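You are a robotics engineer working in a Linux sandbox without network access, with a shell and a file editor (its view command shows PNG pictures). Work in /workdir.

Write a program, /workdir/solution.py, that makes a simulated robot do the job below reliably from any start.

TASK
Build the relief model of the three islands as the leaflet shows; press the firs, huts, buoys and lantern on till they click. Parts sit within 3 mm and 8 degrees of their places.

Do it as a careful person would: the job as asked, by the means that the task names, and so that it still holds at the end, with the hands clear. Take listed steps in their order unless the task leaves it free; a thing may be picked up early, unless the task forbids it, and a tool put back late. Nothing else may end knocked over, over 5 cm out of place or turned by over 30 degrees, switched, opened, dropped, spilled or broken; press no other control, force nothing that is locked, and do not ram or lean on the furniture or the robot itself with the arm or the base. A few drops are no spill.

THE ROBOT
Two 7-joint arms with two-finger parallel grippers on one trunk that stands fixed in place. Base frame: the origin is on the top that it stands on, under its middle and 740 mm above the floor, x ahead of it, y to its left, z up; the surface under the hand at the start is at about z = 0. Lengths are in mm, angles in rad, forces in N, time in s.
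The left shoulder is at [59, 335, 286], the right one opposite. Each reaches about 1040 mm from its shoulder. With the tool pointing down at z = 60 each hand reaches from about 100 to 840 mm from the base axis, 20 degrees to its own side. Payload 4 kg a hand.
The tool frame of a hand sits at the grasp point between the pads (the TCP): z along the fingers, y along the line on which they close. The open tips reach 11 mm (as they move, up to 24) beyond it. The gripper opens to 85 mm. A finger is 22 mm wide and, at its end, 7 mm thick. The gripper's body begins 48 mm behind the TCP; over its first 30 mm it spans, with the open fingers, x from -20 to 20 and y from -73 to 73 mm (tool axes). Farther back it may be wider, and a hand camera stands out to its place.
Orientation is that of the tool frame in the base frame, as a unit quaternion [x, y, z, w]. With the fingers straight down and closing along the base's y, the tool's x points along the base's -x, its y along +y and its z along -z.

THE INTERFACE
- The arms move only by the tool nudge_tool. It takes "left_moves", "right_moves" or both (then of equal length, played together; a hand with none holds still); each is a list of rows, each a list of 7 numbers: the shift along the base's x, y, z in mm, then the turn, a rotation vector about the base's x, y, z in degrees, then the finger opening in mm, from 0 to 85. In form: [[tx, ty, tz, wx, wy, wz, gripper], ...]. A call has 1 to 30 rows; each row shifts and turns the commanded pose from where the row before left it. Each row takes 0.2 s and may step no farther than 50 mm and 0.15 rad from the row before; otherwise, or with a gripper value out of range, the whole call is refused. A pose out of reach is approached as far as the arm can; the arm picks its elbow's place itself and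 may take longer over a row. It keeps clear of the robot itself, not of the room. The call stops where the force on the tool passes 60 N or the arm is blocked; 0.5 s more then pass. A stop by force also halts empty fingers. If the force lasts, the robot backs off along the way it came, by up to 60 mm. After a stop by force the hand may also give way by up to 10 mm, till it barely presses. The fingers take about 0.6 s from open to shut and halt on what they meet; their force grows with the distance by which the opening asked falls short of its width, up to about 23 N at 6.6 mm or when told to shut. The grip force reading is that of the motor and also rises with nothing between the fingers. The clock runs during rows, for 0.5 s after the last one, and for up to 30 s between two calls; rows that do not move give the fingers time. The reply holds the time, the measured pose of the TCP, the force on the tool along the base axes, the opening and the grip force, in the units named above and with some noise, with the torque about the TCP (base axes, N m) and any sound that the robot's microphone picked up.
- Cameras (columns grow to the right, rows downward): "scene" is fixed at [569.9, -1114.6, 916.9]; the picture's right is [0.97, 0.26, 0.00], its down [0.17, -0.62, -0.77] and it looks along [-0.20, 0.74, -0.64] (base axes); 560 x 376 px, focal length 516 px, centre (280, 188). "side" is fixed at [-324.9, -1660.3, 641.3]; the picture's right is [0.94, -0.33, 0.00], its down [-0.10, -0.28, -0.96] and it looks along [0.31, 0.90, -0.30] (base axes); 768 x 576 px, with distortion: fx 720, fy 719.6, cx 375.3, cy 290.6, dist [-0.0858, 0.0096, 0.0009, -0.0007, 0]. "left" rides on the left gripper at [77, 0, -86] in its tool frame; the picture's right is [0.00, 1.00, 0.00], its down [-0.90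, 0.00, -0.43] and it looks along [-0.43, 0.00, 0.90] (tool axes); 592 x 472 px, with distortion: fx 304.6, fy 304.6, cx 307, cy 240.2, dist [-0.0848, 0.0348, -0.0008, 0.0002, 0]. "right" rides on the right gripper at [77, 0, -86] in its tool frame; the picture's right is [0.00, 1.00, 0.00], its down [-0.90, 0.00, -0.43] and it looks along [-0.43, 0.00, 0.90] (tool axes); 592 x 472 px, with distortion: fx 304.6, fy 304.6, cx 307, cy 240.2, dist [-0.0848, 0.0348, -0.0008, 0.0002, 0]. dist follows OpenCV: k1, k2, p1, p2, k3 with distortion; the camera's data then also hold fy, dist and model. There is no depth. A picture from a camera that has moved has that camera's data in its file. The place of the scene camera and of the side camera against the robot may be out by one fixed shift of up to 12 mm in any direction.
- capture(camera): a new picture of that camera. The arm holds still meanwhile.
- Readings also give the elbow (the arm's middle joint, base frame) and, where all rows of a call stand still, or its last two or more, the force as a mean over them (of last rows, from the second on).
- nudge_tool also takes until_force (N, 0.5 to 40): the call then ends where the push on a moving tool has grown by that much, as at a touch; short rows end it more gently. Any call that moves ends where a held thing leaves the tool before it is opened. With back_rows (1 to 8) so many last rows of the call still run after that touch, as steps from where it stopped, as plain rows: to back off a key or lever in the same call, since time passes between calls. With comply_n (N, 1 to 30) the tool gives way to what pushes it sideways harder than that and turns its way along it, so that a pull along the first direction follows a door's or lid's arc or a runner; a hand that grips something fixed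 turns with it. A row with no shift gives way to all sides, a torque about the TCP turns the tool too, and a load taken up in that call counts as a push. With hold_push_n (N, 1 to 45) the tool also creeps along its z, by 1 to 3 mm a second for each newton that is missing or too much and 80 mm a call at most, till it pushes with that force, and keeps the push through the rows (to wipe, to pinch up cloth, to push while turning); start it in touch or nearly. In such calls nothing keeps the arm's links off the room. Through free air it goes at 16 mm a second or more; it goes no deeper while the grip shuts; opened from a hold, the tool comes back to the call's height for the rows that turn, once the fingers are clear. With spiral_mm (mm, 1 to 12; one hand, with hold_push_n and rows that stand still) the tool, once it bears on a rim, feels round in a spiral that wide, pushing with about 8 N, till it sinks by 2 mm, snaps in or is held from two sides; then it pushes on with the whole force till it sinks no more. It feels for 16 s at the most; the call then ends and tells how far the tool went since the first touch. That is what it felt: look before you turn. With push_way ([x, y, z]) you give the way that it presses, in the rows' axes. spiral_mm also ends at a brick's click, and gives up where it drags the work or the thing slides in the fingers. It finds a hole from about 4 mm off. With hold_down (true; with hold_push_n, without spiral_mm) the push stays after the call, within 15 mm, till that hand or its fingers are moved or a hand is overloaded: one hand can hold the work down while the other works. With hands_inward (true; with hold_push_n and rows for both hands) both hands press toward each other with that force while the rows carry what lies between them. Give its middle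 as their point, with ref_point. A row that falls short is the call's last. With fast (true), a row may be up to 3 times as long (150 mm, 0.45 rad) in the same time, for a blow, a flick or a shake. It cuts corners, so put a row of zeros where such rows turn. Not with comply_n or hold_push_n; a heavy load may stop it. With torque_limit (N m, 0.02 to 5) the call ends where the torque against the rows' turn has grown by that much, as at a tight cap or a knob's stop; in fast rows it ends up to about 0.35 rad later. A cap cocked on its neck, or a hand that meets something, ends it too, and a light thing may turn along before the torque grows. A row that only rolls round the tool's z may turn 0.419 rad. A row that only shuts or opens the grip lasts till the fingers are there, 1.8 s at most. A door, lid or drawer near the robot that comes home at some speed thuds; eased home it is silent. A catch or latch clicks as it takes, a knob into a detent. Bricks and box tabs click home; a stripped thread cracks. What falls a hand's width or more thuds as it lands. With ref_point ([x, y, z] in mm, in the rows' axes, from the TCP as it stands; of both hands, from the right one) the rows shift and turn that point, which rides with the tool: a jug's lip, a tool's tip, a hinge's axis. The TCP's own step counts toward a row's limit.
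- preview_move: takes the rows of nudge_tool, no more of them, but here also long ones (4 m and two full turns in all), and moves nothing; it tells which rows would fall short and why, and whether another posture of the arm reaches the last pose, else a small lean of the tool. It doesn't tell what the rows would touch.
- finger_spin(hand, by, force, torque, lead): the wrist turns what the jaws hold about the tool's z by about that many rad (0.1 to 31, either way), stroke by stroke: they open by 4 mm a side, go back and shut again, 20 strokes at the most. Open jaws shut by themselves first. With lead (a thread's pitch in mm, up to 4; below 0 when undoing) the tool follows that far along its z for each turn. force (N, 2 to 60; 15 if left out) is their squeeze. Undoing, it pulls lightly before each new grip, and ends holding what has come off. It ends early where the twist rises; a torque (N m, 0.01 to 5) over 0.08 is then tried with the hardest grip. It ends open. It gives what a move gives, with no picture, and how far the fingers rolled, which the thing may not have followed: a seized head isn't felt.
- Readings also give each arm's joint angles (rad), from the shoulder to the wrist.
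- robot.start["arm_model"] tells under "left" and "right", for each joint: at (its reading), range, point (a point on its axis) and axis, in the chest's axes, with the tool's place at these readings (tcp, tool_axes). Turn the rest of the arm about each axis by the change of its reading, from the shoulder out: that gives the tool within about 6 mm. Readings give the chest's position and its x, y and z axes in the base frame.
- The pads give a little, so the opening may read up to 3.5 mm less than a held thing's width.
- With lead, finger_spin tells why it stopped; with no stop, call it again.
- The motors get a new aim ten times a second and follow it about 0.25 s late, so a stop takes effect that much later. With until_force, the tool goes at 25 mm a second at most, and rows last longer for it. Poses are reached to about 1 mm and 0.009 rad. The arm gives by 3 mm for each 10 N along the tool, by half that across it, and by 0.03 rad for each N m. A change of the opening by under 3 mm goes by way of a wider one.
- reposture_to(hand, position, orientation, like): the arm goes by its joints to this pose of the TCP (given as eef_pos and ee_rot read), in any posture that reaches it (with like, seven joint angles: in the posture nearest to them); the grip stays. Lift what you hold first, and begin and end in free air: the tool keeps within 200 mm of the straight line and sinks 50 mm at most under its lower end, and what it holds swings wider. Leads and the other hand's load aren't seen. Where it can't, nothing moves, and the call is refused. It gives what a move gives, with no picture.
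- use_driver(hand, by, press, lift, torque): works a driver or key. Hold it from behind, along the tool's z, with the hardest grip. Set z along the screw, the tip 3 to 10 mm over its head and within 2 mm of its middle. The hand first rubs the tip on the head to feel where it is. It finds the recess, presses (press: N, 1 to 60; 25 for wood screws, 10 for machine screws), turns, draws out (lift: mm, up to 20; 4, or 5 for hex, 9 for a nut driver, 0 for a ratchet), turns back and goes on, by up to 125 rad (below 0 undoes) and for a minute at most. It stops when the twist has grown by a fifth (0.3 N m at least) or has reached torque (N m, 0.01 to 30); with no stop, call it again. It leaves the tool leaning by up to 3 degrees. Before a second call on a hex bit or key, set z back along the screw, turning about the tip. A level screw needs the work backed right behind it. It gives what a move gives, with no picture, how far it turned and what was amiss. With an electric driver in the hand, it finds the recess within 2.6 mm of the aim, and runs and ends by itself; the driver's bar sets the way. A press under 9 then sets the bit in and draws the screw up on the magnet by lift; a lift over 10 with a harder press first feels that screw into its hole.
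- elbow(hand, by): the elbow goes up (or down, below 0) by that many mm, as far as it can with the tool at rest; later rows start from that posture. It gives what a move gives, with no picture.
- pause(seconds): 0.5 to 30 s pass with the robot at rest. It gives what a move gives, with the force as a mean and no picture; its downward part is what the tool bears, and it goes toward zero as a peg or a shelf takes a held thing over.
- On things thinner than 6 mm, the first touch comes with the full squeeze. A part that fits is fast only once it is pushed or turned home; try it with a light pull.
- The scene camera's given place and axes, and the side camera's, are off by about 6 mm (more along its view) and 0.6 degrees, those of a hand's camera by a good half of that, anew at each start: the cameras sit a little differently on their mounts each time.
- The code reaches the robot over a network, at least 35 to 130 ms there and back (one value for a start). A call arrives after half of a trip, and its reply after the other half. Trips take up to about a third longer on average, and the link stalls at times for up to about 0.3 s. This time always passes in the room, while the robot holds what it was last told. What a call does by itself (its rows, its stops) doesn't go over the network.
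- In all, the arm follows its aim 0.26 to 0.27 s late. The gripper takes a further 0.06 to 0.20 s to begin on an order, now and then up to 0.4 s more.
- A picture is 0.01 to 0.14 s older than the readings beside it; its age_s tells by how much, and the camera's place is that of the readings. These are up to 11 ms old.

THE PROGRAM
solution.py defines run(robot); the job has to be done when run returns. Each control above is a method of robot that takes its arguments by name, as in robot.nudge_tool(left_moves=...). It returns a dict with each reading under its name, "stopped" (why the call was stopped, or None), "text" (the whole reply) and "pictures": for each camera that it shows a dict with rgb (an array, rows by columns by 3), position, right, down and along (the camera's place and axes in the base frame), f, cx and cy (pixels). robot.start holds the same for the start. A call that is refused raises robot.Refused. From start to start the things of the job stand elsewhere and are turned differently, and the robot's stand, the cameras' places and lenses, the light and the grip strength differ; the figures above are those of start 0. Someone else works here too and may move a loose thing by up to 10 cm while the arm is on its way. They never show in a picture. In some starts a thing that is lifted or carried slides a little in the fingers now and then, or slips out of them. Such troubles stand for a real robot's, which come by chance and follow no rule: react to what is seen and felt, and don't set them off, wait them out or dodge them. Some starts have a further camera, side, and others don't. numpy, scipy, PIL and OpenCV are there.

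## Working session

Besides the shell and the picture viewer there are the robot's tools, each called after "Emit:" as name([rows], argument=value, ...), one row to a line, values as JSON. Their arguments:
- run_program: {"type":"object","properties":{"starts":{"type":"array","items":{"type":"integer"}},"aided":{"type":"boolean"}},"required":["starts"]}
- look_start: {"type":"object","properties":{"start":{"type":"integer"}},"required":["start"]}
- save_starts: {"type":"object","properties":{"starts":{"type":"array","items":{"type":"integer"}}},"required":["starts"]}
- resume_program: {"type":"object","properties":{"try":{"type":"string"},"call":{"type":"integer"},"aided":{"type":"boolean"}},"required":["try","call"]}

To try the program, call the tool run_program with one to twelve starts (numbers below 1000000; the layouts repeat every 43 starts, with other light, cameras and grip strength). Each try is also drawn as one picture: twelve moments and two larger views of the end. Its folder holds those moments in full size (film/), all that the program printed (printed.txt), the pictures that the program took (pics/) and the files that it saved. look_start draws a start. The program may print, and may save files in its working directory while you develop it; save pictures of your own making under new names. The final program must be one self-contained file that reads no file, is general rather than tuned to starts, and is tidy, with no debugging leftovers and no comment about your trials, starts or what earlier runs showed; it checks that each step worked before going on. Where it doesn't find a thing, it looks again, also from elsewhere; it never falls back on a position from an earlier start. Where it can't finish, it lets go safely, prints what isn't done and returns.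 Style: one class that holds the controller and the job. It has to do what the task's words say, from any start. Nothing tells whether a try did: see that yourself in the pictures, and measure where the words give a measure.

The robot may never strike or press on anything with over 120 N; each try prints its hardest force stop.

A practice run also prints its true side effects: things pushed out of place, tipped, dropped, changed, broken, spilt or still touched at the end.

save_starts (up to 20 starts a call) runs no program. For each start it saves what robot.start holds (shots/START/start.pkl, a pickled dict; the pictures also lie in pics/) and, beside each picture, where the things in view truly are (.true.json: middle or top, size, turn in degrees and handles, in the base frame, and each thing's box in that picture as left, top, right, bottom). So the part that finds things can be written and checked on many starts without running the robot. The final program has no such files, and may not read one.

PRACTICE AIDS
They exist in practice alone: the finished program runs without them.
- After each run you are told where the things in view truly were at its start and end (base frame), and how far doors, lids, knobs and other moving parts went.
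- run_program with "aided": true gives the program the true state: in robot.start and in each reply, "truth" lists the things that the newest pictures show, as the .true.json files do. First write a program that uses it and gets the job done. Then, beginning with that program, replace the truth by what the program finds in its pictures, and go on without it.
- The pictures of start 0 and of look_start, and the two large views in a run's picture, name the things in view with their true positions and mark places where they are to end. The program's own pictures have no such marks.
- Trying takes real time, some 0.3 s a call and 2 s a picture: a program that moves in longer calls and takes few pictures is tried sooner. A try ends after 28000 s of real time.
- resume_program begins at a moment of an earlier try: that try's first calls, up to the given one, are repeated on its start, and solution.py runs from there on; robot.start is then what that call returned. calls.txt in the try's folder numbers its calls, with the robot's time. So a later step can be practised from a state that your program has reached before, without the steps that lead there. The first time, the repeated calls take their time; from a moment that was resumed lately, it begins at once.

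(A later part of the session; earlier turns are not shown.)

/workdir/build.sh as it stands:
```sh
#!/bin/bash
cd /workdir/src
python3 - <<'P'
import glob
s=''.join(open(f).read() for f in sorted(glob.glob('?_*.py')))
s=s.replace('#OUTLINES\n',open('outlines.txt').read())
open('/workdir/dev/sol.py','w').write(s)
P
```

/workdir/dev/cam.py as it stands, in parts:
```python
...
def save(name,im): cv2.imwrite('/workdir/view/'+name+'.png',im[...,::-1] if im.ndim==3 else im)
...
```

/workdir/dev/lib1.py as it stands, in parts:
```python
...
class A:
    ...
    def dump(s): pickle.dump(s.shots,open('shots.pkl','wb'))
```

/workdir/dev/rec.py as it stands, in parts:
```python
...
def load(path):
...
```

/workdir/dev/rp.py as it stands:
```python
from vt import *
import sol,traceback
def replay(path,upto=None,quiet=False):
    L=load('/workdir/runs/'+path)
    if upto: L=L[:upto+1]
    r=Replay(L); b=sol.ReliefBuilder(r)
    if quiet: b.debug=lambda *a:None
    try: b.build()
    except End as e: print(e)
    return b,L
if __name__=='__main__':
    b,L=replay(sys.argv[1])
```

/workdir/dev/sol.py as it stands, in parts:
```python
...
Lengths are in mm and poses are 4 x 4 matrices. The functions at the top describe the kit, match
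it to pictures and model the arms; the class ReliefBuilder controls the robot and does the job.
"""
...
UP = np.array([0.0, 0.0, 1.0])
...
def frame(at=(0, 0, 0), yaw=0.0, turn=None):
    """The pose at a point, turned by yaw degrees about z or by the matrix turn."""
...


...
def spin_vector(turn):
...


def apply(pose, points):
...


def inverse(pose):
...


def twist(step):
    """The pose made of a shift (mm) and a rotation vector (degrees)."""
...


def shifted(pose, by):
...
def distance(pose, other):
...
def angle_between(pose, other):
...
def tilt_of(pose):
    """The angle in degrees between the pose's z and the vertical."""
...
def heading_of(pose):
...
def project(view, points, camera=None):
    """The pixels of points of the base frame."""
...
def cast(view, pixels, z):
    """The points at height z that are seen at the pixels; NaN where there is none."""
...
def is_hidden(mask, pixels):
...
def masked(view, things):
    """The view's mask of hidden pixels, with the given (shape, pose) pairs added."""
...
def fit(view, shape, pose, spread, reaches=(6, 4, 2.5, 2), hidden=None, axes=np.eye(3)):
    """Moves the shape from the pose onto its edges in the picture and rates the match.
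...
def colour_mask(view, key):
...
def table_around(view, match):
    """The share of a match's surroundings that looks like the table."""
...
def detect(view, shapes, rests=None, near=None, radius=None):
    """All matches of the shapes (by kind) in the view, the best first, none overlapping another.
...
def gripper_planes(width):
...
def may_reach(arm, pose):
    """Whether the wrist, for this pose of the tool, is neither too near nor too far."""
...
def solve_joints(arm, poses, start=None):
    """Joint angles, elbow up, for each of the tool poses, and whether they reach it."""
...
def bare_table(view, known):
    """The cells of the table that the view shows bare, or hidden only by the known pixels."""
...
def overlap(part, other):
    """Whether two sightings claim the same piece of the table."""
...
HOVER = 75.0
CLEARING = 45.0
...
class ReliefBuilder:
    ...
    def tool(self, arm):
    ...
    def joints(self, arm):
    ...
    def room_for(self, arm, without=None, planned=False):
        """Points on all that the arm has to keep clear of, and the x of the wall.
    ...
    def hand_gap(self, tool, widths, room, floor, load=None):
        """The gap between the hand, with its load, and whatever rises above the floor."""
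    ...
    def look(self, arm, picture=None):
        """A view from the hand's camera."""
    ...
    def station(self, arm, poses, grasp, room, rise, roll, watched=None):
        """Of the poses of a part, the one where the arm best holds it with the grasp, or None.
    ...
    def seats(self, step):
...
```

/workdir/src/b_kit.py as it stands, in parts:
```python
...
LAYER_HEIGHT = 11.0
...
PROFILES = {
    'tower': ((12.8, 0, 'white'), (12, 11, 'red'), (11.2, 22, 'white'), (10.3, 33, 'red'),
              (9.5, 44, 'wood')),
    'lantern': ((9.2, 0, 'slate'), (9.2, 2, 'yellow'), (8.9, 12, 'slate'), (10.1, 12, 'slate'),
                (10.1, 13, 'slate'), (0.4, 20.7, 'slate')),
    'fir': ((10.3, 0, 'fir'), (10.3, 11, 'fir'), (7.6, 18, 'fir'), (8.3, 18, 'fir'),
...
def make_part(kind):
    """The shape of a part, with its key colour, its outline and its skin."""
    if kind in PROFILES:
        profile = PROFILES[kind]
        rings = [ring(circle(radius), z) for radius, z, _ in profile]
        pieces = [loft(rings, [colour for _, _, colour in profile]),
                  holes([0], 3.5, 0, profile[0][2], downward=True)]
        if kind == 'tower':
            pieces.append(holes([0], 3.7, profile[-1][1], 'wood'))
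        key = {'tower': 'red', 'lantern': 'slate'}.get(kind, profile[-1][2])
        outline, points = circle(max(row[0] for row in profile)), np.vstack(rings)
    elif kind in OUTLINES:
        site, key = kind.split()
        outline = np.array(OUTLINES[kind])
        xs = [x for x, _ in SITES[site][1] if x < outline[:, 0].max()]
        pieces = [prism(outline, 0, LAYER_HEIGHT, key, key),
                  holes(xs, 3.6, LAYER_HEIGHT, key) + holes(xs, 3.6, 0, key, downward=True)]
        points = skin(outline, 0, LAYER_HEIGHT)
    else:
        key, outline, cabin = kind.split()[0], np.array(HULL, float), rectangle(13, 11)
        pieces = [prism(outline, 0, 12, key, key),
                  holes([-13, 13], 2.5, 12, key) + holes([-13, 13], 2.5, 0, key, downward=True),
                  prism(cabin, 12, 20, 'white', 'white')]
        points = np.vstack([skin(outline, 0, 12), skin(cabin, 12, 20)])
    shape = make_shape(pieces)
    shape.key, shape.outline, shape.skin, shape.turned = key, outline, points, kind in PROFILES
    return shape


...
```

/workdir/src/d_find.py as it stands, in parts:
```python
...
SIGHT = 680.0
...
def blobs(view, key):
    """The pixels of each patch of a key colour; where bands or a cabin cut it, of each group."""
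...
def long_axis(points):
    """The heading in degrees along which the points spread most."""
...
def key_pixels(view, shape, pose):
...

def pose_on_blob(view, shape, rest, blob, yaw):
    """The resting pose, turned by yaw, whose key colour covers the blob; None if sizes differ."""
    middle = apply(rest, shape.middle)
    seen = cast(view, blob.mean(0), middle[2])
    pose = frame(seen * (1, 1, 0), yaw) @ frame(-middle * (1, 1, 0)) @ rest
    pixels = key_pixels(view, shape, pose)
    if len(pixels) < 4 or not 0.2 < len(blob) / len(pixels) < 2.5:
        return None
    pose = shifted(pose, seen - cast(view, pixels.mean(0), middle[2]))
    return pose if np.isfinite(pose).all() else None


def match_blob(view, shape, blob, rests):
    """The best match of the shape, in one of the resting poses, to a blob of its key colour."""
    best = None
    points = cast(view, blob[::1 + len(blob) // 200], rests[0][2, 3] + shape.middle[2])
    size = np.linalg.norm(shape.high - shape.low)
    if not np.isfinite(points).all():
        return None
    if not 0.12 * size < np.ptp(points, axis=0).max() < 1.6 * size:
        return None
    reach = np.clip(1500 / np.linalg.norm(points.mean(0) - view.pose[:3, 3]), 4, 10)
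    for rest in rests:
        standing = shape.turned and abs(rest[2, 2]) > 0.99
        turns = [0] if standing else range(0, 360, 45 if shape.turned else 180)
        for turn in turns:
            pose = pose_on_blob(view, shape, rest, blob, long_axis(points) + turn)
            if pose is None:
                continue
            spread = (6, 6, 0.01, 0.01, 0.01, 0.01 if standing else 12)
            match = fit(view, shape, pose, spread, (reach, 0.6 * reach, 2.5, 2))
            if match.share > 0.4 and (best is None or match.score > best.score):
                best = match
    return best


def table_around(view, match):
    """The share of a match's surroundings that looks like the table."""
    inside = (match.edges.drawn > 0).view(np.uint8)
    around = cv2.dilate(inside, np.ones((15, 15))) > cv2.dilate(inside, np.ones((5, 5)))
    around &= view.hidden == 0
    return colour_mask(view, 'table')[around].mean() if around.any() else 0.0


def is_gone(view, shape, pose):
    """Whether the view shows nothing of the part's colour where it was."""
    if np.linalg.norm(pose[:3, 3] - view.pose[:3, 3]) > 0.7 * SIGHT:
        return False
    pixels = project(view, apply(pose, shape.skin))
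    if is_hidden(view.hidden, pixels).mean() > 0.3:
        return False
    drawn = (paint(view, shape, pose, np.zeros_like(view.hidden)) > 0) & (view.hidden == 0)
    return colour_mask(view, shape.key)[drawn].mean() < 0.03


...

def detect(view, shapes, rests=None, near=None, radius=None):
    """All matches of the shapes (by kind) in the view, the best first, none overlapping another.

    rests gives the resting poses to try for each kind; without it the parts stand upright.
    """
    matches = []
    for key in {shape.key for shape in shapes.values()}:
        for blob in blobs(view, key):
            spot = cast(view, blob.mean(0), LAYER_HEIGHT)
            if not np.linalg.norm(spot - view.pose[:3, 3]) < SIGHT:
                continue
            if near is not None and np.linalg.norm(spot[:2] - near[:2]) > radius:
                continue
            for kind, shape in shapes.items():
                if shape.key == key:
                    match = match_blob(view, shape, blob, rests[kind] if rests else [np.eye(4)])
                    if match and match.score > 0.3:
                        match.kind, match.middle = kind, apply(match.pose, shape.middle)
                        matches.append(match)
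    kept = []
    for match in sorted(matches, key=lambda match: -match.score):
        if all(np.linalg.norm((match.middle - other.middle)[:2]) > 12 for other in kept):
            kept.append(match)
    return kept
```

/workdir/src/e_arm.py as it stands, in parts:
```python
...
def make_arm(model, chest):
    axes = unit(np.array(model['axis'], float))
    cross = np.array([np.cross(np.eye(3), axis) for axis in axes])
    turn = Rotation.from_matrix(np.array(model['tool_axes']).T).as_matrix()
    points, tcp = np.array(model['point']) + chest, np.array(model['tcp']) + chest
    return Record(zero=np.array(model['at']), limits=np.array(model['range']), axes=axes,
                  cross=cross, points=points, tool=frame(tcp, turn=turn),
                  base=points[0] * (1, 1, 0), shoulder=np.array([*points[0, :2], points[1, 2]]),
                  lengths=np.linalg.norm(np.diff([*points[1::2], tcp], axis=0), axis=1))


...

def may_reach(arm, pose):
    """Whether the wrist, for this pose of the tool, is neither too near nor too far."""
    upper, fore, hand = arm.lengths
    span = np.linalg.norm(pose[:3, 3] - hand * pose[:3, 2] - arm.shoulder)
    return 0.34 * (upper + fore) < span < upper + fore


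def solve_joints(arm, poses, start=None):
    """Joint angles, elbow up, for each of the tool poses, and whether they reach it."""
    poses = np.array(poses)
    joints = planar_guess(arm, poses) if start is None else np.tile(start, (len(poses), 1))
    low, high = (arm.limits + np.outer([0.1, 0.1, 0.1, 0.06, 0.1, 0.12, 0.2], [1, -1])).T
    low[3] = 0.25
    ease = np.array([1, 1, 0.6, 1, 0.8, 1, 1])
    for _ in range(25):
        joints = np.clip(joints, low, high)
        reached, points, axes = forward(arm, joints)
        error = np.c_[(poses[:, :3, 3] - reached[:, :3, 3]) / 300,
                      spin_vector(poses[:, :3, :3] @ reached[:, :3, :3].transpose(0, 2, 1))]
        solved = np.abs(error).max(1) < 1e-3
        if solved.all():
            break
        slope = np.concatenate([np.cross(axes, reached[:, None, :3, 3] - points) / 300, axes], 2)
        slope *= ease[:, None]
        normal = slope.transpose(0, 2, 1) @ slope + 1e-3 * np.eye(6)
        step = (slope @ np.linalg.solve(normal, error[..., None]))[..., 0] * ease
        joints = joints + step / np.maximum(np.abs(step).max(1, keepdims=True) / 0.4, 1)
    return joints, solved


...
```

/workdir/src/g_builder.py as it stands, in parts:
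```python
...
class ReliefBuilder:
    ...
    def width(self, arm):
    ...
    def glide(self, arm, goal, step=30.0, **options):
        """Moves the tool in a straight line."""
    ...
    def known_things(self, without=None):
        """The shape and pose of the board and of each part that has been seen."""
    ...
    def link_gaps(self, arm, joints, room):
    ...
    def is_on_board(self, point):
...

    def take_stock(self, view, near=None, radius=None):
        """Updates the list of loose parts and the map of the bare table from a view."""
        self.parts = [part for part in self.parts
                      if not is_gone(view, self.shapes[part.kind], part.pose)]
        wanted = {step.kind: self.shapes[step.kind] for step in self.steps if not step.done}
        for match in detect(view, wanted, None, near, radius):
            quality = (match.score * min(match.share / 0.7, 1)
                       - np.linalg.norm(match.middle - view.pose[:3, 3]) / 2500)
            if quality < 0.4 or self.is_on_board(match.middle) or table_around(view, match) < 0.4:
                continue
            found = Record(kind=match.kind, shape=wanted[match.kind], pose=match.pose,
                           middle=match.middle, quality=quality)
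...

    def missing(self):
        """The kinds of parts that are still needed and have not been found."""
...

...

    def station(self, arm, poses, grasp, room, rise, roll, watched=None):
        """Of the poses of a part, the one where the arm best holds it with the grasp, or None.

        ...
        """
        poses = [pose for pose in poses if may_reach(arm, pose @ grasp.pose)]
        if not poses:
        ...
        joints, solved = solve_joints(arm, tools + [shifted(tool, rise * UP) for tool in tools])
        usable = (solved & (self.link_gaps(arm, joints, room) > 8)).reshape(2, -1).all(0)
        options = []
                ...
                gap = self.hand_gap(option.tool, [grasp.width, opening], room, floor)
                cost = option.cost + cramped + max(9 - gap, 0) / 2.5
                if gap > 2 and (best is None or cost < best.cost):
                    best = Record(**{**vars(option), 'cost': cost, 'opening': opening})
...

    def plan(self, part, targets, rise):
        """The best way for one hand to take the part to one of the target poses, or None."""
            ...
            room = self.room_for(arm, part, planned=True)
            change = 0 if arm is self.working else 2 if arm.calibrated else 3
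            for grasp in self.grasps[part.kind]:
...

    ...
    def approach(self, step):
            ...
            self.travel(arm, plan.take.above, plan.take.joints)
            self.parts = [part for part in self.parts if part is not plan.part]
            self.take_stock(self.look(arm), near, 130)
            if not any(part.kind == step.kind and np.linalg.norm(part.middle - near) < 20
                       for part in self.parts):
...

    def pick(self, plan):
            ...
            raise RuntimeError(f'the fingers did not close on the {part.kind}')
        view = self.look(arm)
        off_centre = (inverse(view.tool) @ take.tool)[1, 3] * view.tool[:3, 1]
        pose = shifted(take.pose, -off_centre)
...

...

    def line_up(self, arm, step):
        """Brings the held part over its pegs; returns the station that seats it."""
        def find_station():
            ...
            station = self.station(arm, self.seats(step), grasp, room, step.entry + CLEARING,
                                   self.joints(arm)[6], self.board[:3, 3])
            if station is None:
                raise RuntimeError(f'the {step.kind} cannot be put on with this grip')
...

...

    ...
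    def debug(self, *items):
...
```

Emit:
run_program(starts=[0])

```text
start 0: the program crashed; ended at 132 s after 51 calls; force stops 0; side effects: none; picture: runs/010_start0/film.png
truly, at the start (base frame, mm): blue sea board middle [295.0, -132.0, 52.0], turned -91.0 degrees; long sand layer middle [247.0, -394.0, 6.0], turned -85.0 degrees; long meadow layer middle [457.0, -125.0, 6.0], turned -87.0 degrees; long forest layer middle [133.0, 38.0, 6.0], turned -138.0 degrees; long hilltop layer middle [412.0, 180.0, 6.0], turned -4.0 degrees; round sand layer middle [286.0, 107.0, 6.0], turned -150.0 degrees; round meadow layer middle [88.0, -206.0, 6.0], turned -112.0 degrees; round rock layer middle [451.0, -293.0, 6.0], turned -77.0 degrees; oval sand layer middle [456.0, 53.0, 6.0], turned -84.0 degrees; oval meadow layer middle [446.0, -487.0, 6.0], turned -140.0 degrees; lighthouse tower middle [138.0, -370.0, 22.0], turned -104.0 degrees; orange model boat middle [306.0, 299.0, 10.0], turned 165.0 degrees; purple model boat middle [86.0, 160.0, 10.0], turned -105.0 degrees; model fir middle [332.0, -450.0, 19.0], turned -133.0 degrees; model fir middle [211.0, 235.0, 19.0], turned -165.0 degrees; model fir middle [355.0, -382.0, 19.0], turned 135.0 degrees
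truly, at the end (base frame, mm): blue sea board middle [295.0, -132.0, 52.0], turned -91.0 degrees; long sand layer middle [247.0, -394.0, 6.0], turned -85.0 degrees; long meadow layer middle [457.0, -125.0, 6.0], turned -87.0 degrees; long forest layer middle [133.0, 38.0, 6.0], turned -138.0 degrees; long hilltop layer middle [412.0, 180.0, 6.0], turned -4.0 degrees; round sand layer middle [286.0, 107.0, 6.0], turned -150.0 degrees; round meadow layer middle [88.0, -206.0, 6.0], turned -112.0 degrees; round rock layer middle [451.0, -293.0, 6.0], turned -77.0 degrees; oval sand layer middle [456.0, 53.0, 6.0], turned -84.0 degrees; oval meadow layer middle [446.0, -487.0, 6.0], turned -140.0 degrees; lighthouse tower middle [138.0, -370.0, 22.0], turned -104.0 degrees; orange model boat middle [306.0, 299.0, 10.0], turned 165.0 degrees; purple model boat middle [86.0, 160.0, 10.0], turned -105.0 degrees; model fir middle [332.0, -450.0, 19.0], turned -133.0 degrees; model fir middle [211.0, 235.0, 19.0], turned -165.0 degrees; model fir middle [355.0, -382.0, 19.0], turned 135.0 degrees
long sand 76.9
The long sand is not where it was seen.
The long sand is not where it was seen.
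The long sand is not where it was seen.
The long sand is not where it was seen.
The long sand is not where it was seen.
Traceback (most recent call last):
  File "solution.py", line 6, in run
    sol.run(Rec(robot))
    ~~~~~~~^^^^^^^^^^^^
  File "/workdir/dev/sol.py", line 1578, in run
    ReliefBuilder(robot).build()
    ~~~~~~~~~~~~~~~~~~~~~~~~~~^^
  File "/workdir/dev/sol.py", line 1572, in build
    self.do_step(step)
    ~~~~~~~~~~~~^^^^^^
  File "/workdir/dev/sol.py", line 1542, in do_step
    plan = self.approach(step)
  File "/workdir/dev/sol.py", line 1427, in approach
    raise RuntimeError(f'the hand did not get over the {step.kind}')
RuntimeError: the hand did not get over the long sand
```

```bash
cd /workdir/dev; wc -l ../src/*; python3 - <<'P'
from rp import *
b,L=replay('010_start0',upto=26,quiet=True)
caps=[(i,r['pictures'][k['camera']]) for i,(m,k,r) in enumerate(L) if m=='capture']
print([i for i,_ in caps])
v=b.look(b.arms[0],caps[-1][1])
for m in detect(v,b.shapes): print(m.kind,m.score,m.share,m.middle,table_around(v,m))
save('a',np.hstack([caps[-1][1]['rgb'],np.clip(v.image*(1-.5*v.hidden[...,None]),0,255).astype(np.uint8)]))
P
```

```text
   78 ../src/a_head.py
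  209 ../src/b_kit.py
  224 ../src/c_vision.py
  160 ../src/d_find.py
  152 ../src/e_arm.py
  109 ../src/f_plan.py
  595 ../src/g_builder.py
   52 ../src/outlines.txt
 1579 total
long sand 76.9
end of log
[4, 6, 8, 10, 13, 15, 17, 19, 21, 23]
round meadow 0.9355099289781629 1.0 [  87.96 -206.04    5.5 ] 1.0
long sand 0.9103043514108187 1.0 [ 246.17 -394.93    5.5 ] 1.0
fir 0.855234316074021 1.0 [ 355.55 -384.55   18.7 ] 1.0
fir 0.8499175941196622 1.0 [ 331.1  -452.47   18.7 ] 1.0
round sand 0.651239114714593 1.0 [ 285.1  -224.92    5.5 ] 0.012837837837837839
lantern 0.5711936173399736 0.5102040816326531 [ 157.92 -392.14   10.35] 0.9318181818181818
long forest 0.4810179411771275 0.6217948717948718 [135.19  35.93   5.5 ] 1.0
```

View /workdir/view/a.png

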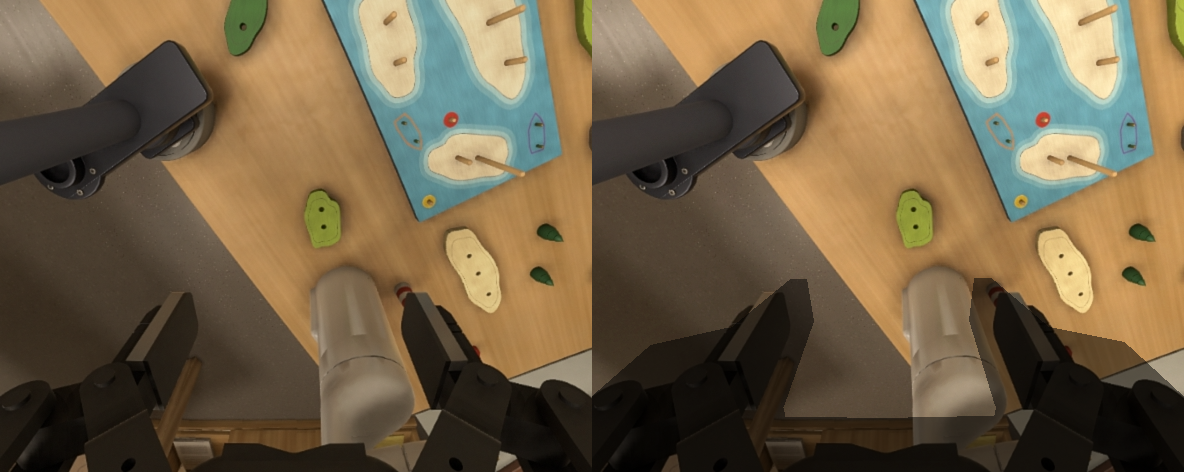

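```bash
cd /workdir/dev; python3 - <<'P'
from rp import *
b,L=replay('010_start0',upto=26,quiet=True)
L=load('/workdir/runs/010_start0')
i=[i for i,(m,k,r) in enumerate(L) if m=='capture' and i>24][0]
b.reading=L[i-1][2]; pic=L[i][2]['pictures'][L[i][1]['camera']]
v=b.look(b.arms[0],pic); print(v.tool[:3,3],b.reading['right_width'])
for m in detect(v,b.shapes): print(m.kind,m.score,m.share,m.middle,table_around(v,m))
save('a',np.hstack([pic['rgb'],np.clip(v.image*(1-.5*v.hidden[...,None]),0,255).astype(np.uint8)*(1-.7*colour_mask(v,'sand')[...,None])]).astype(np.uint8))
P
```

```text
long sand 76.9
end of log
[ 247.38 -396.4    99.78] 69.0
tower 0.9311884421095651 1.0 [ 137.07 -369.83   22.  ] 0.9094936708860759
round rock 0.9274956318686708 1.0 [ 450.73 -294.69    5.5 ] 0.9986885245901639
fir 0.8841599483704785 1.0 [ 355.19 -383.3    18.7 ] 0.9047244094488189
fir 0.7809264341840252 1.0 [ 330.93 -451.06   18.7 ] 0.9035714285714286
long forest 0.7045883380431373 1.0 [134.78  37.43   5.5 ] 0.9507575757575758
round sand 0.6253167042450063 1.0 [290.75 104.45   5.5 ] 0.5654320987654321
round meadow 0.5878038504315565 0.815068493150685 [ 457.14 -139.38    5.5 ] 0.8371757925072046
long meadow 0.576978750835436 0.6435643564356436 [ 459.54 -126.41    5.5 ] 1.0
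long sand 0.39803823262624427 1.0 [298.18 118.08   5.5 ] 0.5282828282828282
long sand 0.39173297672917873 0.7952380952380952 [ 246.67 -405.68    5.5 ] 0.9016046018770815
round meadow 0.34671676253383216 0.7430555555555556 [  79.13 -203.93    5.5 ] 0.9566929133858267
```

View /workdir/view/a.png

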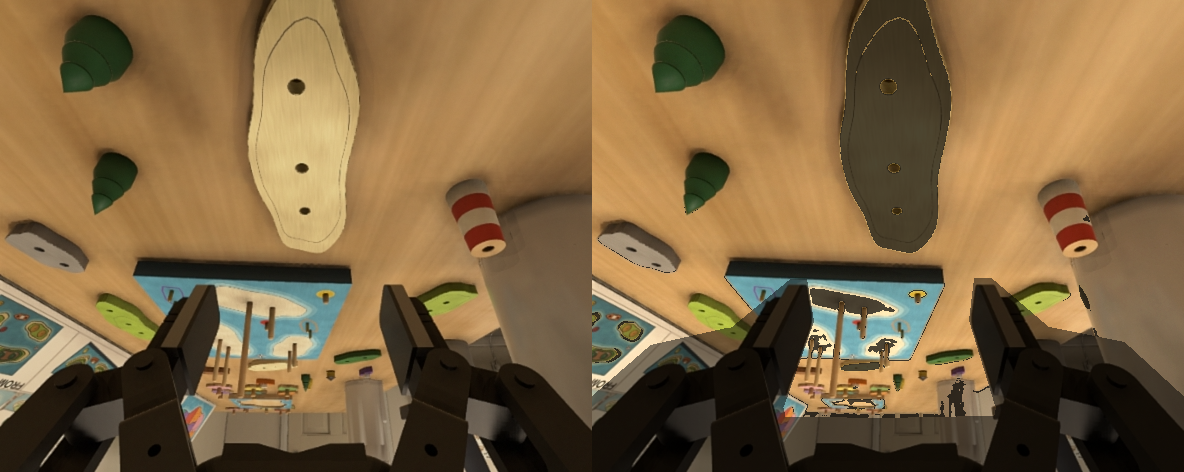

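```bash
cd /workdir; python3 - <<'P'
s=open('/workdir/src/d_find.py').read()
a=s.index("def pose_on_blob("); b=s.index("def table_around(")
s=s[:a]+'''def pose_on_blob(view, shape, rest, blob, yaw):
    """The resting pose, turned by yaw, whose key colour covers the blob; None if sizes differ."""
    middle = apply(rest, shape.middle)
    seen = cast(view, blob.mean(0), middle[2])
    pose = frame(seen * (1, 1, 0), yaw) @ frame(-middle * (1, 1, 0)) @ rest
    for _ in range(3):
        pixels = key_pixels(view, shape, pose)
        if len(pixels) < 4 or not 0.15 < len(blob) / len(pixels) < 2.5:
            return None
        error = seen - cast(view, pixels.mean(0), middle[2])
        if not np.isfinite(error).all():
            return None
        pose = shifted(pose, error)
        if np.linalg.norm(error) < 3:
            break
    return pose


def fit_resting(view, shape, pose):
    """Fits a part that rests on something level."""
    reach = np.clip(1700 / distance(pose, view.pose), 4, 12)
    spread = (6, 6, 0.01, 0.01, 0.01, 0.01 if shape.turned and pose[2, 2] > 0.99 else 12)
    match = fit(view, shape, pose, spread, (reach, 0.6 * reach, 2.5, 2))
    if 0.2 < match.score < 0.7 and distance(match.pose, pose) > 2:
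        match = fit(view, shape, match.pose, spread, (reach, 0.6 * reach, 2.5, 2))
    match.shape, match.middle = shape, apply(match.pose, shape.middle)
    return match


def match_blob(view, shape, blob, rests):
    """The matches of the shape, in each of the resting poses, to a blob of its key colour."""
    points = cast(view, blob[::1 + len(blob) // 200], rests[0][2, 3] + shape.middle[2])
    size = np.linalg.norm(shape.high - shape.low)
    if np.isfinite(points).all() and 0.12 * size < np.ptp(points, axis=0).max() < 1.6 * size:
        for rest in rests:
            standing = shape.turned and abs(rest[2, 2]) > 0.99
            for turn in [0] if standing else range(0, 360, 45 if shape.turned else 180):
                pose = pose_on_blob(view, shape, rest, blob, long_axis(points) + turn)
                if pose is not None:
                    yield fit_resting(view, shape, pose)


'''+s[b:]
a=s.index("def detect(")
s=s[:a]+'''def detect(view, shapes, near=None, radius=None):
    """All matches of the shapes, standing upright on the table, to patches of their colours."""
    for key in sorted({shape.key for shape in shapes}):
        for blob in blobs(view, key):
            spot = cast(view, blob.mean(0), LAYER_HEIGHT)
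            if not np.linalg.norm(spot - view.pose[:3, 3]) < SIGHT:
                continue
            if near is None or np.linalg.norm(spot[:2] - near[:2]) < radius:
                for shape in shapes:
                    if shape.key == key:
                        yield from match_blob(view, shape, blob, [np.eye(4)])
'''
open('/workdir/src/d_find.py','w').write(s)
s=open('/workdir/src/b_kit.py').read()
s=s.replace("    shape.key, shape.outline, shape.skin, shape.turned = key, outline, points, kind in PROFILES\n","    shape.kind, shape.key, shape.turned = kind, key, kind in PROFILES\n    shape.outline, shape.skin = outline, points\n")
open('/workdir/src/b_kit.py','w').write(s)
s=open('/workdir/src/g_builder.py').read()
a=s.index("    def take_stock("); b=s.index("    def missing(")
s=s[:a]+'''    def take_stock(self, view, near=None, radius=None, doubted=None):
        """Updates the list of loose parts and the map of the bare table from a view.

        A doubted part stays on the list only if this view shows it.
        """
        matches = [fit_resting(view, part.shape, part.pose) for part in self.parts
                   if near is not None and np.linalg.norm(part.middle - near) < radius]
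        wanted = dict.fromkeys(step.kind for step in self.steps if not step.done)
        matches += detect(view, [self.shapes[kind] for kind in wanted], near, radius)
        self.parts = [part for part in self.parts
                      if part is not doubted and not is_gone(view, part.shape, part.pose)]
        for part in self.parts:
            part.quality -= 0.01
        for match in matches:
            quality = (match.score * min(match.share / 0.7, 1)
                       - np.linalg.norm(match.middle - view.pose[:3, 3]) / 2500)
            if quality < 0.4 or self.is_on_board(match.middle) or table_around(view, match) < 0.4:
                continue
            found = Record(kind=match.shape.kind, shape=match.shape, pose=match.pose,
                           middle=match.middle, quality=quality)
            if all(quality > part.quality for part in self.parts if overlap(part, found)):
                self.parts = [part for part in self.parts if not overlap(part, found)] + [found]
        known = (masked(view, self.known_things()) > 0) & (view.hidden == 0)
        self.bare |= bare_table(view, known)
        self.unknown = None

'''+s[b:]
s=s.replace('''        for part in self.parts:
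            part.quality -= 0.01
''','')
s=s.replace('''            self.parts = [part for part in self.parts if part is not plan.part]
            self.take_stock(self.look(arm), near, 130)
''','''            self.take_stock(self.look(arm), near, 130, doubted=plan.part)
''')
open('/workdir/src/g_builder.py','w').write(s)
P
./build.sh; cd dev; python3 - <<'P'
from rp import *
t=time.time()
b,L=replay('010_start0',upto=26,quiet=True); print(time.time()-t,len(b.parts))
L=load('/workdir/runs/010_start0')
i=[i for i,(m,k,r) in enumerate(L) if m=='capture' and i>24][0]
b.reading=L[i-1][2]; pic=L[i][2]['pictures'][L[i][1]['camera']]
v=b.look(b.arms[0],pic)
for m in detect(v,list(b.shapes.values())):
    if m.score>.4: print(m.shape.kind,m.score,m.share,m.middle,table_around(v,m))
P
```

```text
long sand 76.9
end of log
39.91893148422241 20
fir 0.7755580928854504 1.0 [ 330.93 -451.06   18.7 ] 0.9035714285714286
fir 0.8839440627843042 1.0 [ 355.19 -383.3    18.7 ] 0.9047244094488189
long forest 0.7045883380431373 1.0 [134.78  37.43   5.5 ] 0.9507575757575758
long forest 0.5815486406817637 1.0 [133.31  38.38   5.5 ] 0.9493827160493827
round meadow 0.6518695212794697 0.5273972602739726 [  88.29 -204.46    5.5 ] 0.8802816901408451
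round meadow 0.4340080542806277 0.6126760563380281 [  86.52 -203.06    5.5 ] 0.9271978021978022
long meadow 0.5363889413914923 0.5990566037735849 [ 457.56 -123.03    5.5 ] 1.0
oval meadow 0.5062800705203729 0.8278145695364238 [ 458.34 -138.69    5.5 ] 0.7914201183431953
oval meadow 0.5665032432051463 0.8120805369127517 [ 455.07 -144.16    5.5 ] 0.8202080237741456
round meadow 0.530786229644059 0.8888888888888888 [ 457.34 -151.92    5.5 ] 0.9987063389391979
round meadow 0.5769048386655871 0.7945205479452054 [ 456.56 -139.1     5.5 ] 0.830703012912482
tower 0.9310504117679286 1.0 [ 137.07 -369.83   22.  ] 0.9094936708860759
round rock 0.498353036851778 1.0 [ 451.1  -294.16    5.5 ] 0.9954545454545455
round rock 0.9293641554944873 1.0 [ 450.72 -294.69    5.5 ] 0.9986885245901639
long sand 0.9137299433646178 0.8820754716981132 [ 246.26 -393.96    5.5 ] 0.9587209302325581
oval sand 0.4210042422805019 1.0 [ 249.32 -407.56    5.5 ] 0.4725544311560871
long sand 0.4239546533793373 1.0 [296.83 113.04   5.5 ] 0.5188118811881188
oval sand 0.591583347028347 1.0 [292.79 105.05   5.5 ] 0.5651162790697675
oval sand 0.5916353811152136 1.0 [291.28 105.6    5.5 ] 0.5317647058823529
round sand 0.6104448119800354 1.0 [292.5  104.54   5.5 ] 0.5123456790123457
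round sand 0.6218698724571069 1.0 [291.99 103.8    5.5 ] 0.5746987951807229
```

Emit:
run_program(starts=[0])

```text
start 0: the program crashed; ended at 178 s after 66 calls; force stops 0; side effects: relief beacon0 is still touched; picture: runs/011_start0/film.png
truly, at the start (base frame, mm): blue sea board middle [295.0, -132.0, 52.0], turned -91.0 degrees; long sand layer middle [247.0, -394.0, 6.0], turned -85.0 degrees; long meadow layer middle [457.0, -125.0, 6.0], turned -87.0 degrees; long forest layer middle [133.0, 38.0, 6.0], turned -138.0 degrees; long hilltop layer middle [412.0, 180.0, 6.0], turned -4.0 degrees; round sand layer middle [286.0, 107.0, 6.0], turned -150.0 degrees; round meadow layer middle [88.0, -206.0, 6.0], turned -112.0 degrees; round rock layer middle [451.0, -293.0, 6.0], turned -77.0 degrees; oval sand layer middle [456.0, 53.0, 6.0], turned -84.0 degrees; oval meadow layer middle [446.0, -487.0, 6.0], turned -140.0 degrees; lighthouse tower middle [138.0, -370.0, 22.0], turned -104.0 degrees; orange model boat middle [306.0, 299.0, 10.0], turned 165.0 degrees; purple model boat middle [86.0, 160.0, 10.0], turned -105.0 degrees; model fir middle [332.0, -450.0, 19.0], turned -133.0 degrees; model fir middle [211.0, 235.0, 19.0], turned -165.0 degrees; model fir middle [355.0, -382.0, 19.0], turned 135.0 degrees
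truly, at the end (base frame, mm): blue sea board middle [295.0, -132.0, 52.0], turned -91.0 degrees; long sand layer middle [343.0, -95.0, 24.0], turned -81.0 degrees; long meadow layer middle [457.0, -125.0, 6.0], turned -87.0 degrees; long forest layer middle [133.0, 38.0, 6.0], turned -138.0 degrees; long hilltop layer middle [412.0, 180.0, 6.0], turned -4.0 degrees; round sand layer middle [280.0, -221.0, 155.0], turned -29.0 degrees; round meadow layer middle [88.0, -206.0, 6.0], turned -112.0 degrees; round rock layer middle [451.0, -293.0, 6.0], turned -77.0 degrees; oval sand layer middle [247.0, -64.0, 24.0], turned -99.0 degrees; oval meadow layer middle [446.0, -487.0, 6.0], turned -140.0 degrees; lighthouse tower middle [138.0, -370.0, 22.0], turned -104.0 degrees; orange model boat middle [306.0, 299.0, 10.0], turned 165.0 degrees; purple model boat middle [86.0, 160.0, 10.0], turned -105.0 degrees; model fir middle [332.0, -450.0, 19.0], turned -133.0 degrees; model fir middle [355.0, -382.0, 19.0], turned 135.0 degrees; model hut middle [520.0, -374.0, 14.0], turned -60.0 degrees
long sand 87.4
    plan right 4.18 [21.4  1.2 25.2] 150.00 [ 246.3 -393.9] 0.86
    pick 0.56 [-0.5 -0.1  0.3] 0.13 -0.39
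    grip 0.80 0.56 [ 0.1  0.3 -1. ] 0.06
    SLID 0.84 [ 0.5  0.3 -1.5] [-0.3  0.3  0.2]
    board [-1.5  0. ] -0.07
    low 1.35 [-0.  -0.2] [ 0.4 -0.6  0.5] 
    seen 0.86 0.84 [-0.1  0.2  0.1]
oval sand 121.6
    plan right 0.78 [-0.7  0.8 22.9] 180.00 [455.7  53. ] 0.82
    pick 0.69 [-0.1  0.1 -0. ] 0.05 -0.01
    grip 0.86 0.69 [ 0.4  0.  -0.4] 0.30
    board [ 0.8 -0.8] -0.08
    low 0.52 [-0.5  0. ] [-0.7  2.2  0.2] 
    seen 0.91 1.00 [-0.3 -0.3  0.6]
round sand 147.7
    plan right 5.79 [30.3  1.3 25. ] 165.00 [286.1 106.6] 0.86
    pick 0.62 [0.1 0.5 0. ] 0.02 0.10
    grip 0.88 0.62 [ 0.4  0.  -0.8] 0.37
    SLID 0.91 [ 0.5  0.  -1. ] [ 0.1 -0.4 -0.1]
    board [1.1 0.4] 0.06
Traceback (most recent call last):
  File "solution.py", line 6, in run
    sol.run(Rec(robot))
    ~~~~~~~^^^^^^^^^^^^
  File "/workdir/dev/sol.py", line 1575, in run
    ReliefBuilder(robot).build()
    ~~~~~~~~~~~~~~~~~~~~~~~~~~^^
  File "/workdir/dev/sol.py", line 1569, in build
    self.do_step(step)
    ~~~~~~~~~~~~^^^^^^
  File "/workdir/dev/sol.py", line 1543, in do_step
    station = self.line_up(arm, step)
  File "/workdir/dev/sol.py", line 1487, in line_up
    station = find_station()
  File "/workdir/dev/sol.py", line 1475, in find_station
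    raise RuntimeError(f'the {step.kind} cannot be put on with this grip')
RuntimeError: the round sand cannot be put on with this grip
```

```bash
cd /workdir/dev; cat > t1.py <<'P'
from rp import *
b,L=replay('011_start0',upto=58,quiet=True)
step=b.steps[2]; part=[p for p in b.parts if p.kind==step.kind][0]; arm=b.arms[0]
room=b.room_for(arm,part,True)
for g in b.grasps[step.kind][:60]:
    take=b.station(arm,[part.pose],g,room,HOVER,b.joints(arm)[6]); put=b.station(arm,b.seats(step),g,room,step.entry+CLEARING,0,b.board[:3,3])
    tool=b.seats(step)[0]@g.pose
    if put: print('%.1f'%g.cost,g.pose[:3,3],round(tilt_of(g.pose)),round(heading_of(g.pose)),take and '%.1f'%take.cost,put and '%.1f'%put.cost,b.hand_gap(tool,[g.width,g.width+16],room,20))
b.robot=None;b.debug=None; pickle.dump(b,open('/tmp/b.pkl','wb'))
P
python3 t1.py
```

```text
long sand 87.4
oval sand 121.6
round sand 147.7
end of log
3.5 [11.78 -0.64 24.91] 150 178 0.1 3.8 3.257875442504883
3.5 [11.78 -0.64 24.91] 150 -2 0.7 4.1 3.257875442504883
```

```bash
cd /workdir/dev; python3 - <<'P'
from vt import *
b=pickle.load(open('/tmp/b.pkl','rb'))
step=b.steps[2]; arm=b.arms[0]; room=b.room_for(arm,None,True)
for g in b.grasps[step.kind]:
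    if tilt_of(g.pose)<179: continue
    tool=b.seats(step)[0]@g.pose
    pts=room.points[room.points[:,2]>20]; loc=apply(inverse(tool),pts); l=np.c_[loc[:,0],abs(loc[:,1]),loc[:,2],np.ones(len(loc))]
    d=(gripper_planes(round(g.width))@l.T).max(1); k,j=np.unravel_index(d.argmin(),d.shape)
    print('%.1f'%g.cost,g.pose[:3,3],round(heading_of(g.pose)),b.hand_gap(tool,[g.width,g.width+16],room,20),k,loc[j],pts[j],may_reach(arm,tool),solve_joints(arm,[tool,shifted(tool,131*UP)])[1])
P
```

```text
0.0 [ 1.54 -0.26 22.07] 178 -3.4663140773773193 2 [-12.45   3.47 -63.93] [ 292.62 -224.47  104.01] True [False  True]
0.0 [ 1.54 -0.26 22.07] -2 -3.4663140773773193 2 [ 12.45  -3.47 -63.93] [ 292.62 -224.47  104.01] True [False  True]
0.5 [-4.45 -0.02 22.05] 178 -3.324180841445923 2 [-15.24   3.32 -63.95] [ 289.84 -222.88  104.01] True [False  True]
0.5 [-4.45 -0.02 22.05] -2 -3.324180841445923 2 [ 15.24  -3.32 -63.95] [ 289.84 -222.88  104.01] True [False  True]
0.5 [ 7.53 -0.49 22.11] 178 -3.4873719215393066 2 [ -6.45   3.49 -63.89] [ 292.62 -224.47  104.01] True [False  True]
0.5 [ 7.53 -0.49 22.11] -2 -3.4873719215393066 2 [  6.45  -3.49 -63.89] [ 292.62 -224.47  104.01] True [False  True]
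1.0 [-10.44   0.19  22.05] 178 -0.26202964782714844 2 [-19.74   0.5  -63.95] [ 287.08 -224.5   104.01] False [False  True]
1.0 [-10.44   0.19  22.05] -2 -0.26202964782714844 2 [ 19.74  -0.5  -63.95] [ 287.08 -224.5   104.01] False [False  True]
1.0 [13.52 -0.72 22.14] 178 -3.508429765701294 2 [ -0.45   3.51 -63.86] [ 292.62 -224.47  104.01] True [False  True]
1.0 [13.52 -0.72 22.14] -2 -3.508429765701294 2 [  0.45  -3.51 -63.86] [ 292.62 -224.47  104.01] True [False  True]
1.5 [-16.44   0.4   22.05] 178 -1.0226011276245117 0 [11.58 39.48 13.05] [ 275.83 -171.72   27.  ] False [False  True]
1.5 [-16.44   0.4   22.05] -2 -1.0226011276245117 0 [-11.58 -39.48  13.05] [ 275.83 -171.72   27.  ] False [False  True]
1.5 [19.48  1.   22.43] -176 -3.383392333984375 2 [  5.63  -3.38 -63.57] [ 289.87 -229.28  104.01] True [ True  True]
1.5 [19.48  1.   22.43] 4 -3.383392333984375 2 [ -5.63   3.38 -63.57] [ 289.87 -229.28  104.01] True [ True  True]
2.2 [-23.67   3.66  22.39] 168 -1.5927629470825195 0 [10.5  35.19 13.39] [ 275.83 -171.72   27.  ] False [False  True]
2.2 [-23.67   3.66  22.39] -12 -1.5927629470825195 0 [-10.5  -35.19  13.39] [ 275.83 -171.72   27.  ] False [False  True]
2.2 [27.51  1.19 22.84] -178 -3.488280773162842 2 [ 13.54  -3.49 -63.16] [ 289.87 -229.28  104.01] True [ True  True]
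2.2 [27.51  1.19 22.84] 2 -3.488280773162842 2 [-13.54   3.49 -63.16] [ 289.87 -229.28  104.01] True [ True  True]
```

```bash
cd /workdir; python3 - <<'P'
s=open('/workdir/src/g_builder.py').read()
a=s.index("        view = self.look(arm)\n        off_centre"); b=s.index("    def line_up(")
s=s[:a]+'''        tool = self.tool(arm)
        off_centre = (inverse(tool) @ take.tool)[1, 3] * tool[:3, 1]
        self.parts = [other for other in self.parts if other is not part]
        arm.load = Record(kind=part.kind, shape=part.shape, width=self.width(arm),
                          pose=inverse(tool) @ shifted(take.pose, -off_centre))
        self.debug('pick', (tool - take.tool)[:3, 3], self.width(arm) - plan.grasp.width)
        self.glide(arm, shifted(arm.aim, HOVER * UP))

    def check_grip(self, arm, view):
        """Finds how the held part sits in the fingers now."""
        load = arm.load
        pose, axes = view.tool @ load.pose, view.tool[:3, :3]
        level = frame(yaw=heading_of(view.tool))[:3, :3]
        spread = (0.5, 0.5, 0.01, 0.01, 0.01, 0.01) if load.shape.turned else (1, 0.5, 0.01, 0.01, 0.01, 3)
        match = fit(view, load.shape, pose, spread, (8, 5, 3, 2), axes=level)
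        starts = [match.pose]
        if match.score < 0.7:
            starts += [view.tool @ twist((0, 0, 15, 0, pitch, 0)) @ frame((0, 0, sink - 15)) @ load.pose
                       for pitch in (0, -8, 8, -18, 18) for sink in (0, 4)]
        slid = max((fit(view, load.shape, start, (2, 0.5, 3, 1, 8, 3), (12, 8, 5, 3, 2), axes=axes)
                    for start in starts), key=lambda match: match.score)
        for each in (match, slid):
            moved = inverse(view.tool) @ each.pose @ inverse(load.pose)
            self.debug('grip', each.score, (inverse(view.tool) @ each.pose)[:3, 3] - load.pose[:3, 3], np.degrees(spin_vector(moved[:3, :3])))
        if slid.score > match.score + 0.08 and (distance(slid.pose, match.pose) > 2 or angle_between(slid.pose, match.pose) > 2.5):
            match = slid
            self.debug('SLID')
        if match.score < 0.35:
            raise RuntimeError(f'the {load.kind} sits badly in the fingers')
        load.pose = inverse(view.tool) @ match.pose

'''+s[b:]
s=s.replace("def station(self, arm, poses, grasp, room, rise, roll, watched=None):","def station(self, arm, poses, grasp, room, rise, roll, watched=None, slack=3.0):")
s=s.replace("if may_reach(arm, pose @ grasp.pose)]","if may_reach(arm, pose @ grasp.pose, 2 * slack)]")
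s=s.replace("self.link_gaps(arm, joints, room) > 8)","self.link_gaps(arm, joints, room) > 5 + slack)")
s=s.replace("max(9 - gap, 0) / 2.5\n                if gap > 2 and","max(9 - gap, 0) / 2\n                if gap > slack and")
s=s.replace("self.joints(arm)[6], self.board[:3, 3])\n            if station is None","self.joints(arm)[6], self.board[:3, 3], slack=0)\n            if station is None")
s=s.replace("0 if arm is self.working else 2 if arm.calibrated else 3","0 if arm is self.working else 1.2 if arm.calibrated else 2")
open('/workdir/src/g_builder.py','w').write(s)
s=open('/workdir/src/e_arm.py').read()
s=s.replace('''def may_reach(arm, pose):
    """Whether the wrist, for this pose of the tool, is neither too near nor too far."""
    upper, fore, hand = arm.lengths
    span = np.linalg.norm(pose[:3, 3] - hand * pose[:3, 2] - arm.shoulder)
    return 0.34 * (upper + fore) < span < upper + fore
''','''def may_reach(arm, pose, slack):
    """Whether the wrist, for this pose of the tool, is neither too near nor too far."""
    upper, fore, hand = arm.lengths
    far, near = np.sqrt(upper ** 2 + fore ** 2 + 2 * upper * fore * np.cos(arm.limits[3]))
    span = np.linalg.norm(pose[:3, 3] - hand * pose[:3, 2] - arm.shoulder)
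    return near + slack < span < far - slack / 2
''')
s=s.replace('''    low, high = (arm.limits + np.outer([0.1, 0.1, 0.1, 0.06, 0.1, 0.12, 0.2], [1, -1])).T
    low[3] = 0.25
''','''    low, high = arm.limits.T
''')
s=s.replace('''    return Record(zero=np.array(model['at']), limits=np.array(model['range']), axes=axes,''','''    margins = [(0.1, -0.1)] * 3 + [(0.2, -0.03)] + [(0.1, -0.1)] * 3
    return Record(zero=np.array(model['at']), limits=np.array(model['range']) + margins, axes=axes,''')
open('/workdir/src/e_arm.py','w').write(s)
s=open('/workdir/src/g_builder.py').read()
s=s.replace('''        usable = (solved & (self.link_gaps(arm, joints, room) > 5 + slack)).reshape(2, -1).all(0)
''','''        solved &= self.link_gaps(arm, joints, room) > 5 + slack
        solved &= np.abs(joints[:, 6]) < arm.limits[6, 1] - 0.05 * slack
        usable = solved.reshape(2, -1).all(0)
''')
open('/workdir/src/g_builder.py','w').write(s)
P
./build.sh; cd dev; python3 - <<'P'
from rp import *
import cProfile,pstats
pr=cProfile.Profile(); pr.enable()
b,L=replay('011_start0',upto=24,quiet=True)
pr.disable(); pstats.Stats(pr).sort_stats('cumtime').print_stats(28)
P
```

```text
long sand 87.4
end of log
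         5642887 function calls (5642871 primitive calls) in 40.306 seconds

   Ordered by: cumulative time
   List reduced from 443 to 28 due to restriction <28>

   ncalls  tottime  percall  cumtime  percall filename:lineno(function)
        1    0.002    0.002   40.306   40.306 /workdir/dev/rp.py:3(replay)
        1    0.002    0.002   36.523   36.523 /workdir/dev/sol.py:1569(build)
       10    0.011    0.001   31.785    3.179 /workdir/dev/sol.py:1282(take_stock)
      632    0.032    0.000   30.771    0.049 /workdir/dev/sol.py:705(detect)
     1627    0.045    0.000   29.538    0.018 /workdir/dev/sol.py:652(match_blob)
      867    1.609    0.002   25.232    0.029 /workdir/dev/sol.py:517(fit)
      622    0.026    0.000   24.870    0.040 /workdir/dev/sol.py:641(fit_resting)
        1    0.004    0.004   21.555   21.555 /workdir/dev/sol.py:1312(survey)
        1    0.003    0.003   13.005   13.005 /workdir/dev/sol.py:1251(calibrate)
     3447    1.333    0.000    8.442    0.002 /workdir/dev/sol.py:476(trace_edges)
     3452    1.044    0.000    7.607    0.002 /workdir/dev/sol.py:505(settle)
     7754    0.511    0.000    6.204    0.001 /workdir/dev/sol.py:421(likeness)
    37716    2.152    0.000    6.035    0.000 /workdir/dev/sol.py:377(project)
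     3454    0.927    0.000    5.727    0.002 /workdir/dev/sol.py:450(visible_edges)
     7754    2.029    0.000    5.690    0.001 /workdir/dev/sol.py:406(mismatch)
    24129    0.284    0.000    5.582    0.000 /workdir/dev/sol.py:532(<lambda>)
   235919    5.070    0.000    5.070    0.000 {method 'reduce' of 'numpy.ufunc' objects}
    25193    0.183    0.000    4.432    0.000 /workdir/dev/sol.py:500(edge_errors)
     1089    0.081    0.000    3.510    0.003 /workdir/dev/sol.py:623(pose_on_blob)
        1    0.001    0.001    3.395    3.395 /workdir/dev/sol.py:993(__init__)
     5469    0.629    0.000    3.153    0.001 /workdir/dev/sol.py:430(paint)
    68036    3.107    0.000    3.107    0.000 /workdir/dev/sol.py:369(distort)
       17    0.075    0.004    2.560    0.151 /workdir/dev/sol.py:888(make_grasps)
    74636    0.122    0.000    2.276    0.000 {method 'sum' of 'numpy.ndarray' objects}
       10    0.006    0.001    2.224    0.222 /workdir/dev/sol.py:1188(look_at)
     1706    0.007    0.000    2.164    0.001 {built-in method builtins.min}
     1422    0.008    0.000    2.156    0.002 /workdir/dev/sol.py:896(<genexpr>)
```

```bash
cd /workdir; python3 - <<'P'
s=open('/workdir/src/d_find.py').read()
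a=s.index("def detect(")
s=s[:a]+'''def detect(view, shapes, explained):
    """All matches of the shapes, upright on the table, to patches that are not yet explained."""
    table = cv2.blur(colour_mask(view, 'table').astype(np.float32), (25, 25))
    for key in sorted({shape.key for shape in shapes}):
        for blob in blobs(view, key):
            spot = cast(view, blob.mean(0), LAYER_HEIGHT)
            pixels = blob[:, 1], blob[:, 0]
            if (np.linalg.norm(spot - view.pose[:3, 3]) < SIGHT and table[pixels].max() > 0.25
                    and (explained[pixels] > 0).mean() < 0.7):
                for shape in shapes:
                    if shape.key == key:
                        yield from match_blob(view, shape, blob, [np.eye(4)])
'''
s=s.replace('''def is_gone(view, shape, pose):
    """Whether the view shows nothing of the part's colour where it was."""
    if np.linalg.norm(pose[:3, 3] - view.pose[:3, 3]) > 0.7 * SIGHT:
        return False
    pixels = project(view, apply(pose, shape.skin))
    if is_hidden(view.hidden, pixels).mean() > 0.3:
        return False
    drawn''','''def in_sight(view, shape, pose):
    pixels = project(view, apply(pose, shape.skin))
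    return distance(pose, view.pose) < SIGHT and is_hidden(view.hidden, pixels).mean() < 0.45


def is_gone(view, shape, pose):
    """Whether the view shows nothing of the part's colour where it was."""
    if distance(pose, view.pose) > 0.7 * SIGHT or not in_sight(view, shape, pose):
        return False
    drawn''')
open('/workdir/src/d_find.py','w').write(s)
s=open('/workdir/src/g_builder.py').read()
a=s.index("    def take_stock("); b=s.index("        self.parts = [part for part in self.parts\n                      if part is not doubted")
s=s[:a]+'''    def take_stock(self, view, doubted=None):
        """Updates the list of loose parts and the map of the bare table from a view.

        A doubted part stays on the list only if this view shows it.
        """
        matches = [fit_resting(view, part.shape, part.pose) for part in self.parts
                   if in_sight(view, part.shape, part.pose)]
        explained = masked(view, [(self.board_shape, self.board)] + [
            (match.shape, match.pose) for match in matches if match.score > 0.75])
        wanted = dict.fromkeys(step.kind for step in self.steps if not step.done)
        matches += detect(view, [self.shapes[kind] for kind in wanted], explained)
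'''+s[b:]
s=s.replace("self.take_stock(self.look(arm), near, 130, doubted=plan.part)","self.take_stock(self.look(arm), doubted=plan.part)")
open('/workdir/src/g_builder.py','w').write(s)
P
./build.sh; cd dev; python3 - <<'P'
from rp import *
t=time.time()
b,L=replay('011_start0',upto=24,quiet=True); print(time.time()-t,len(b.parts),b.missing())
P
```

```text
long sand 87.4
end of log
21.327442407608032 20 set()
```

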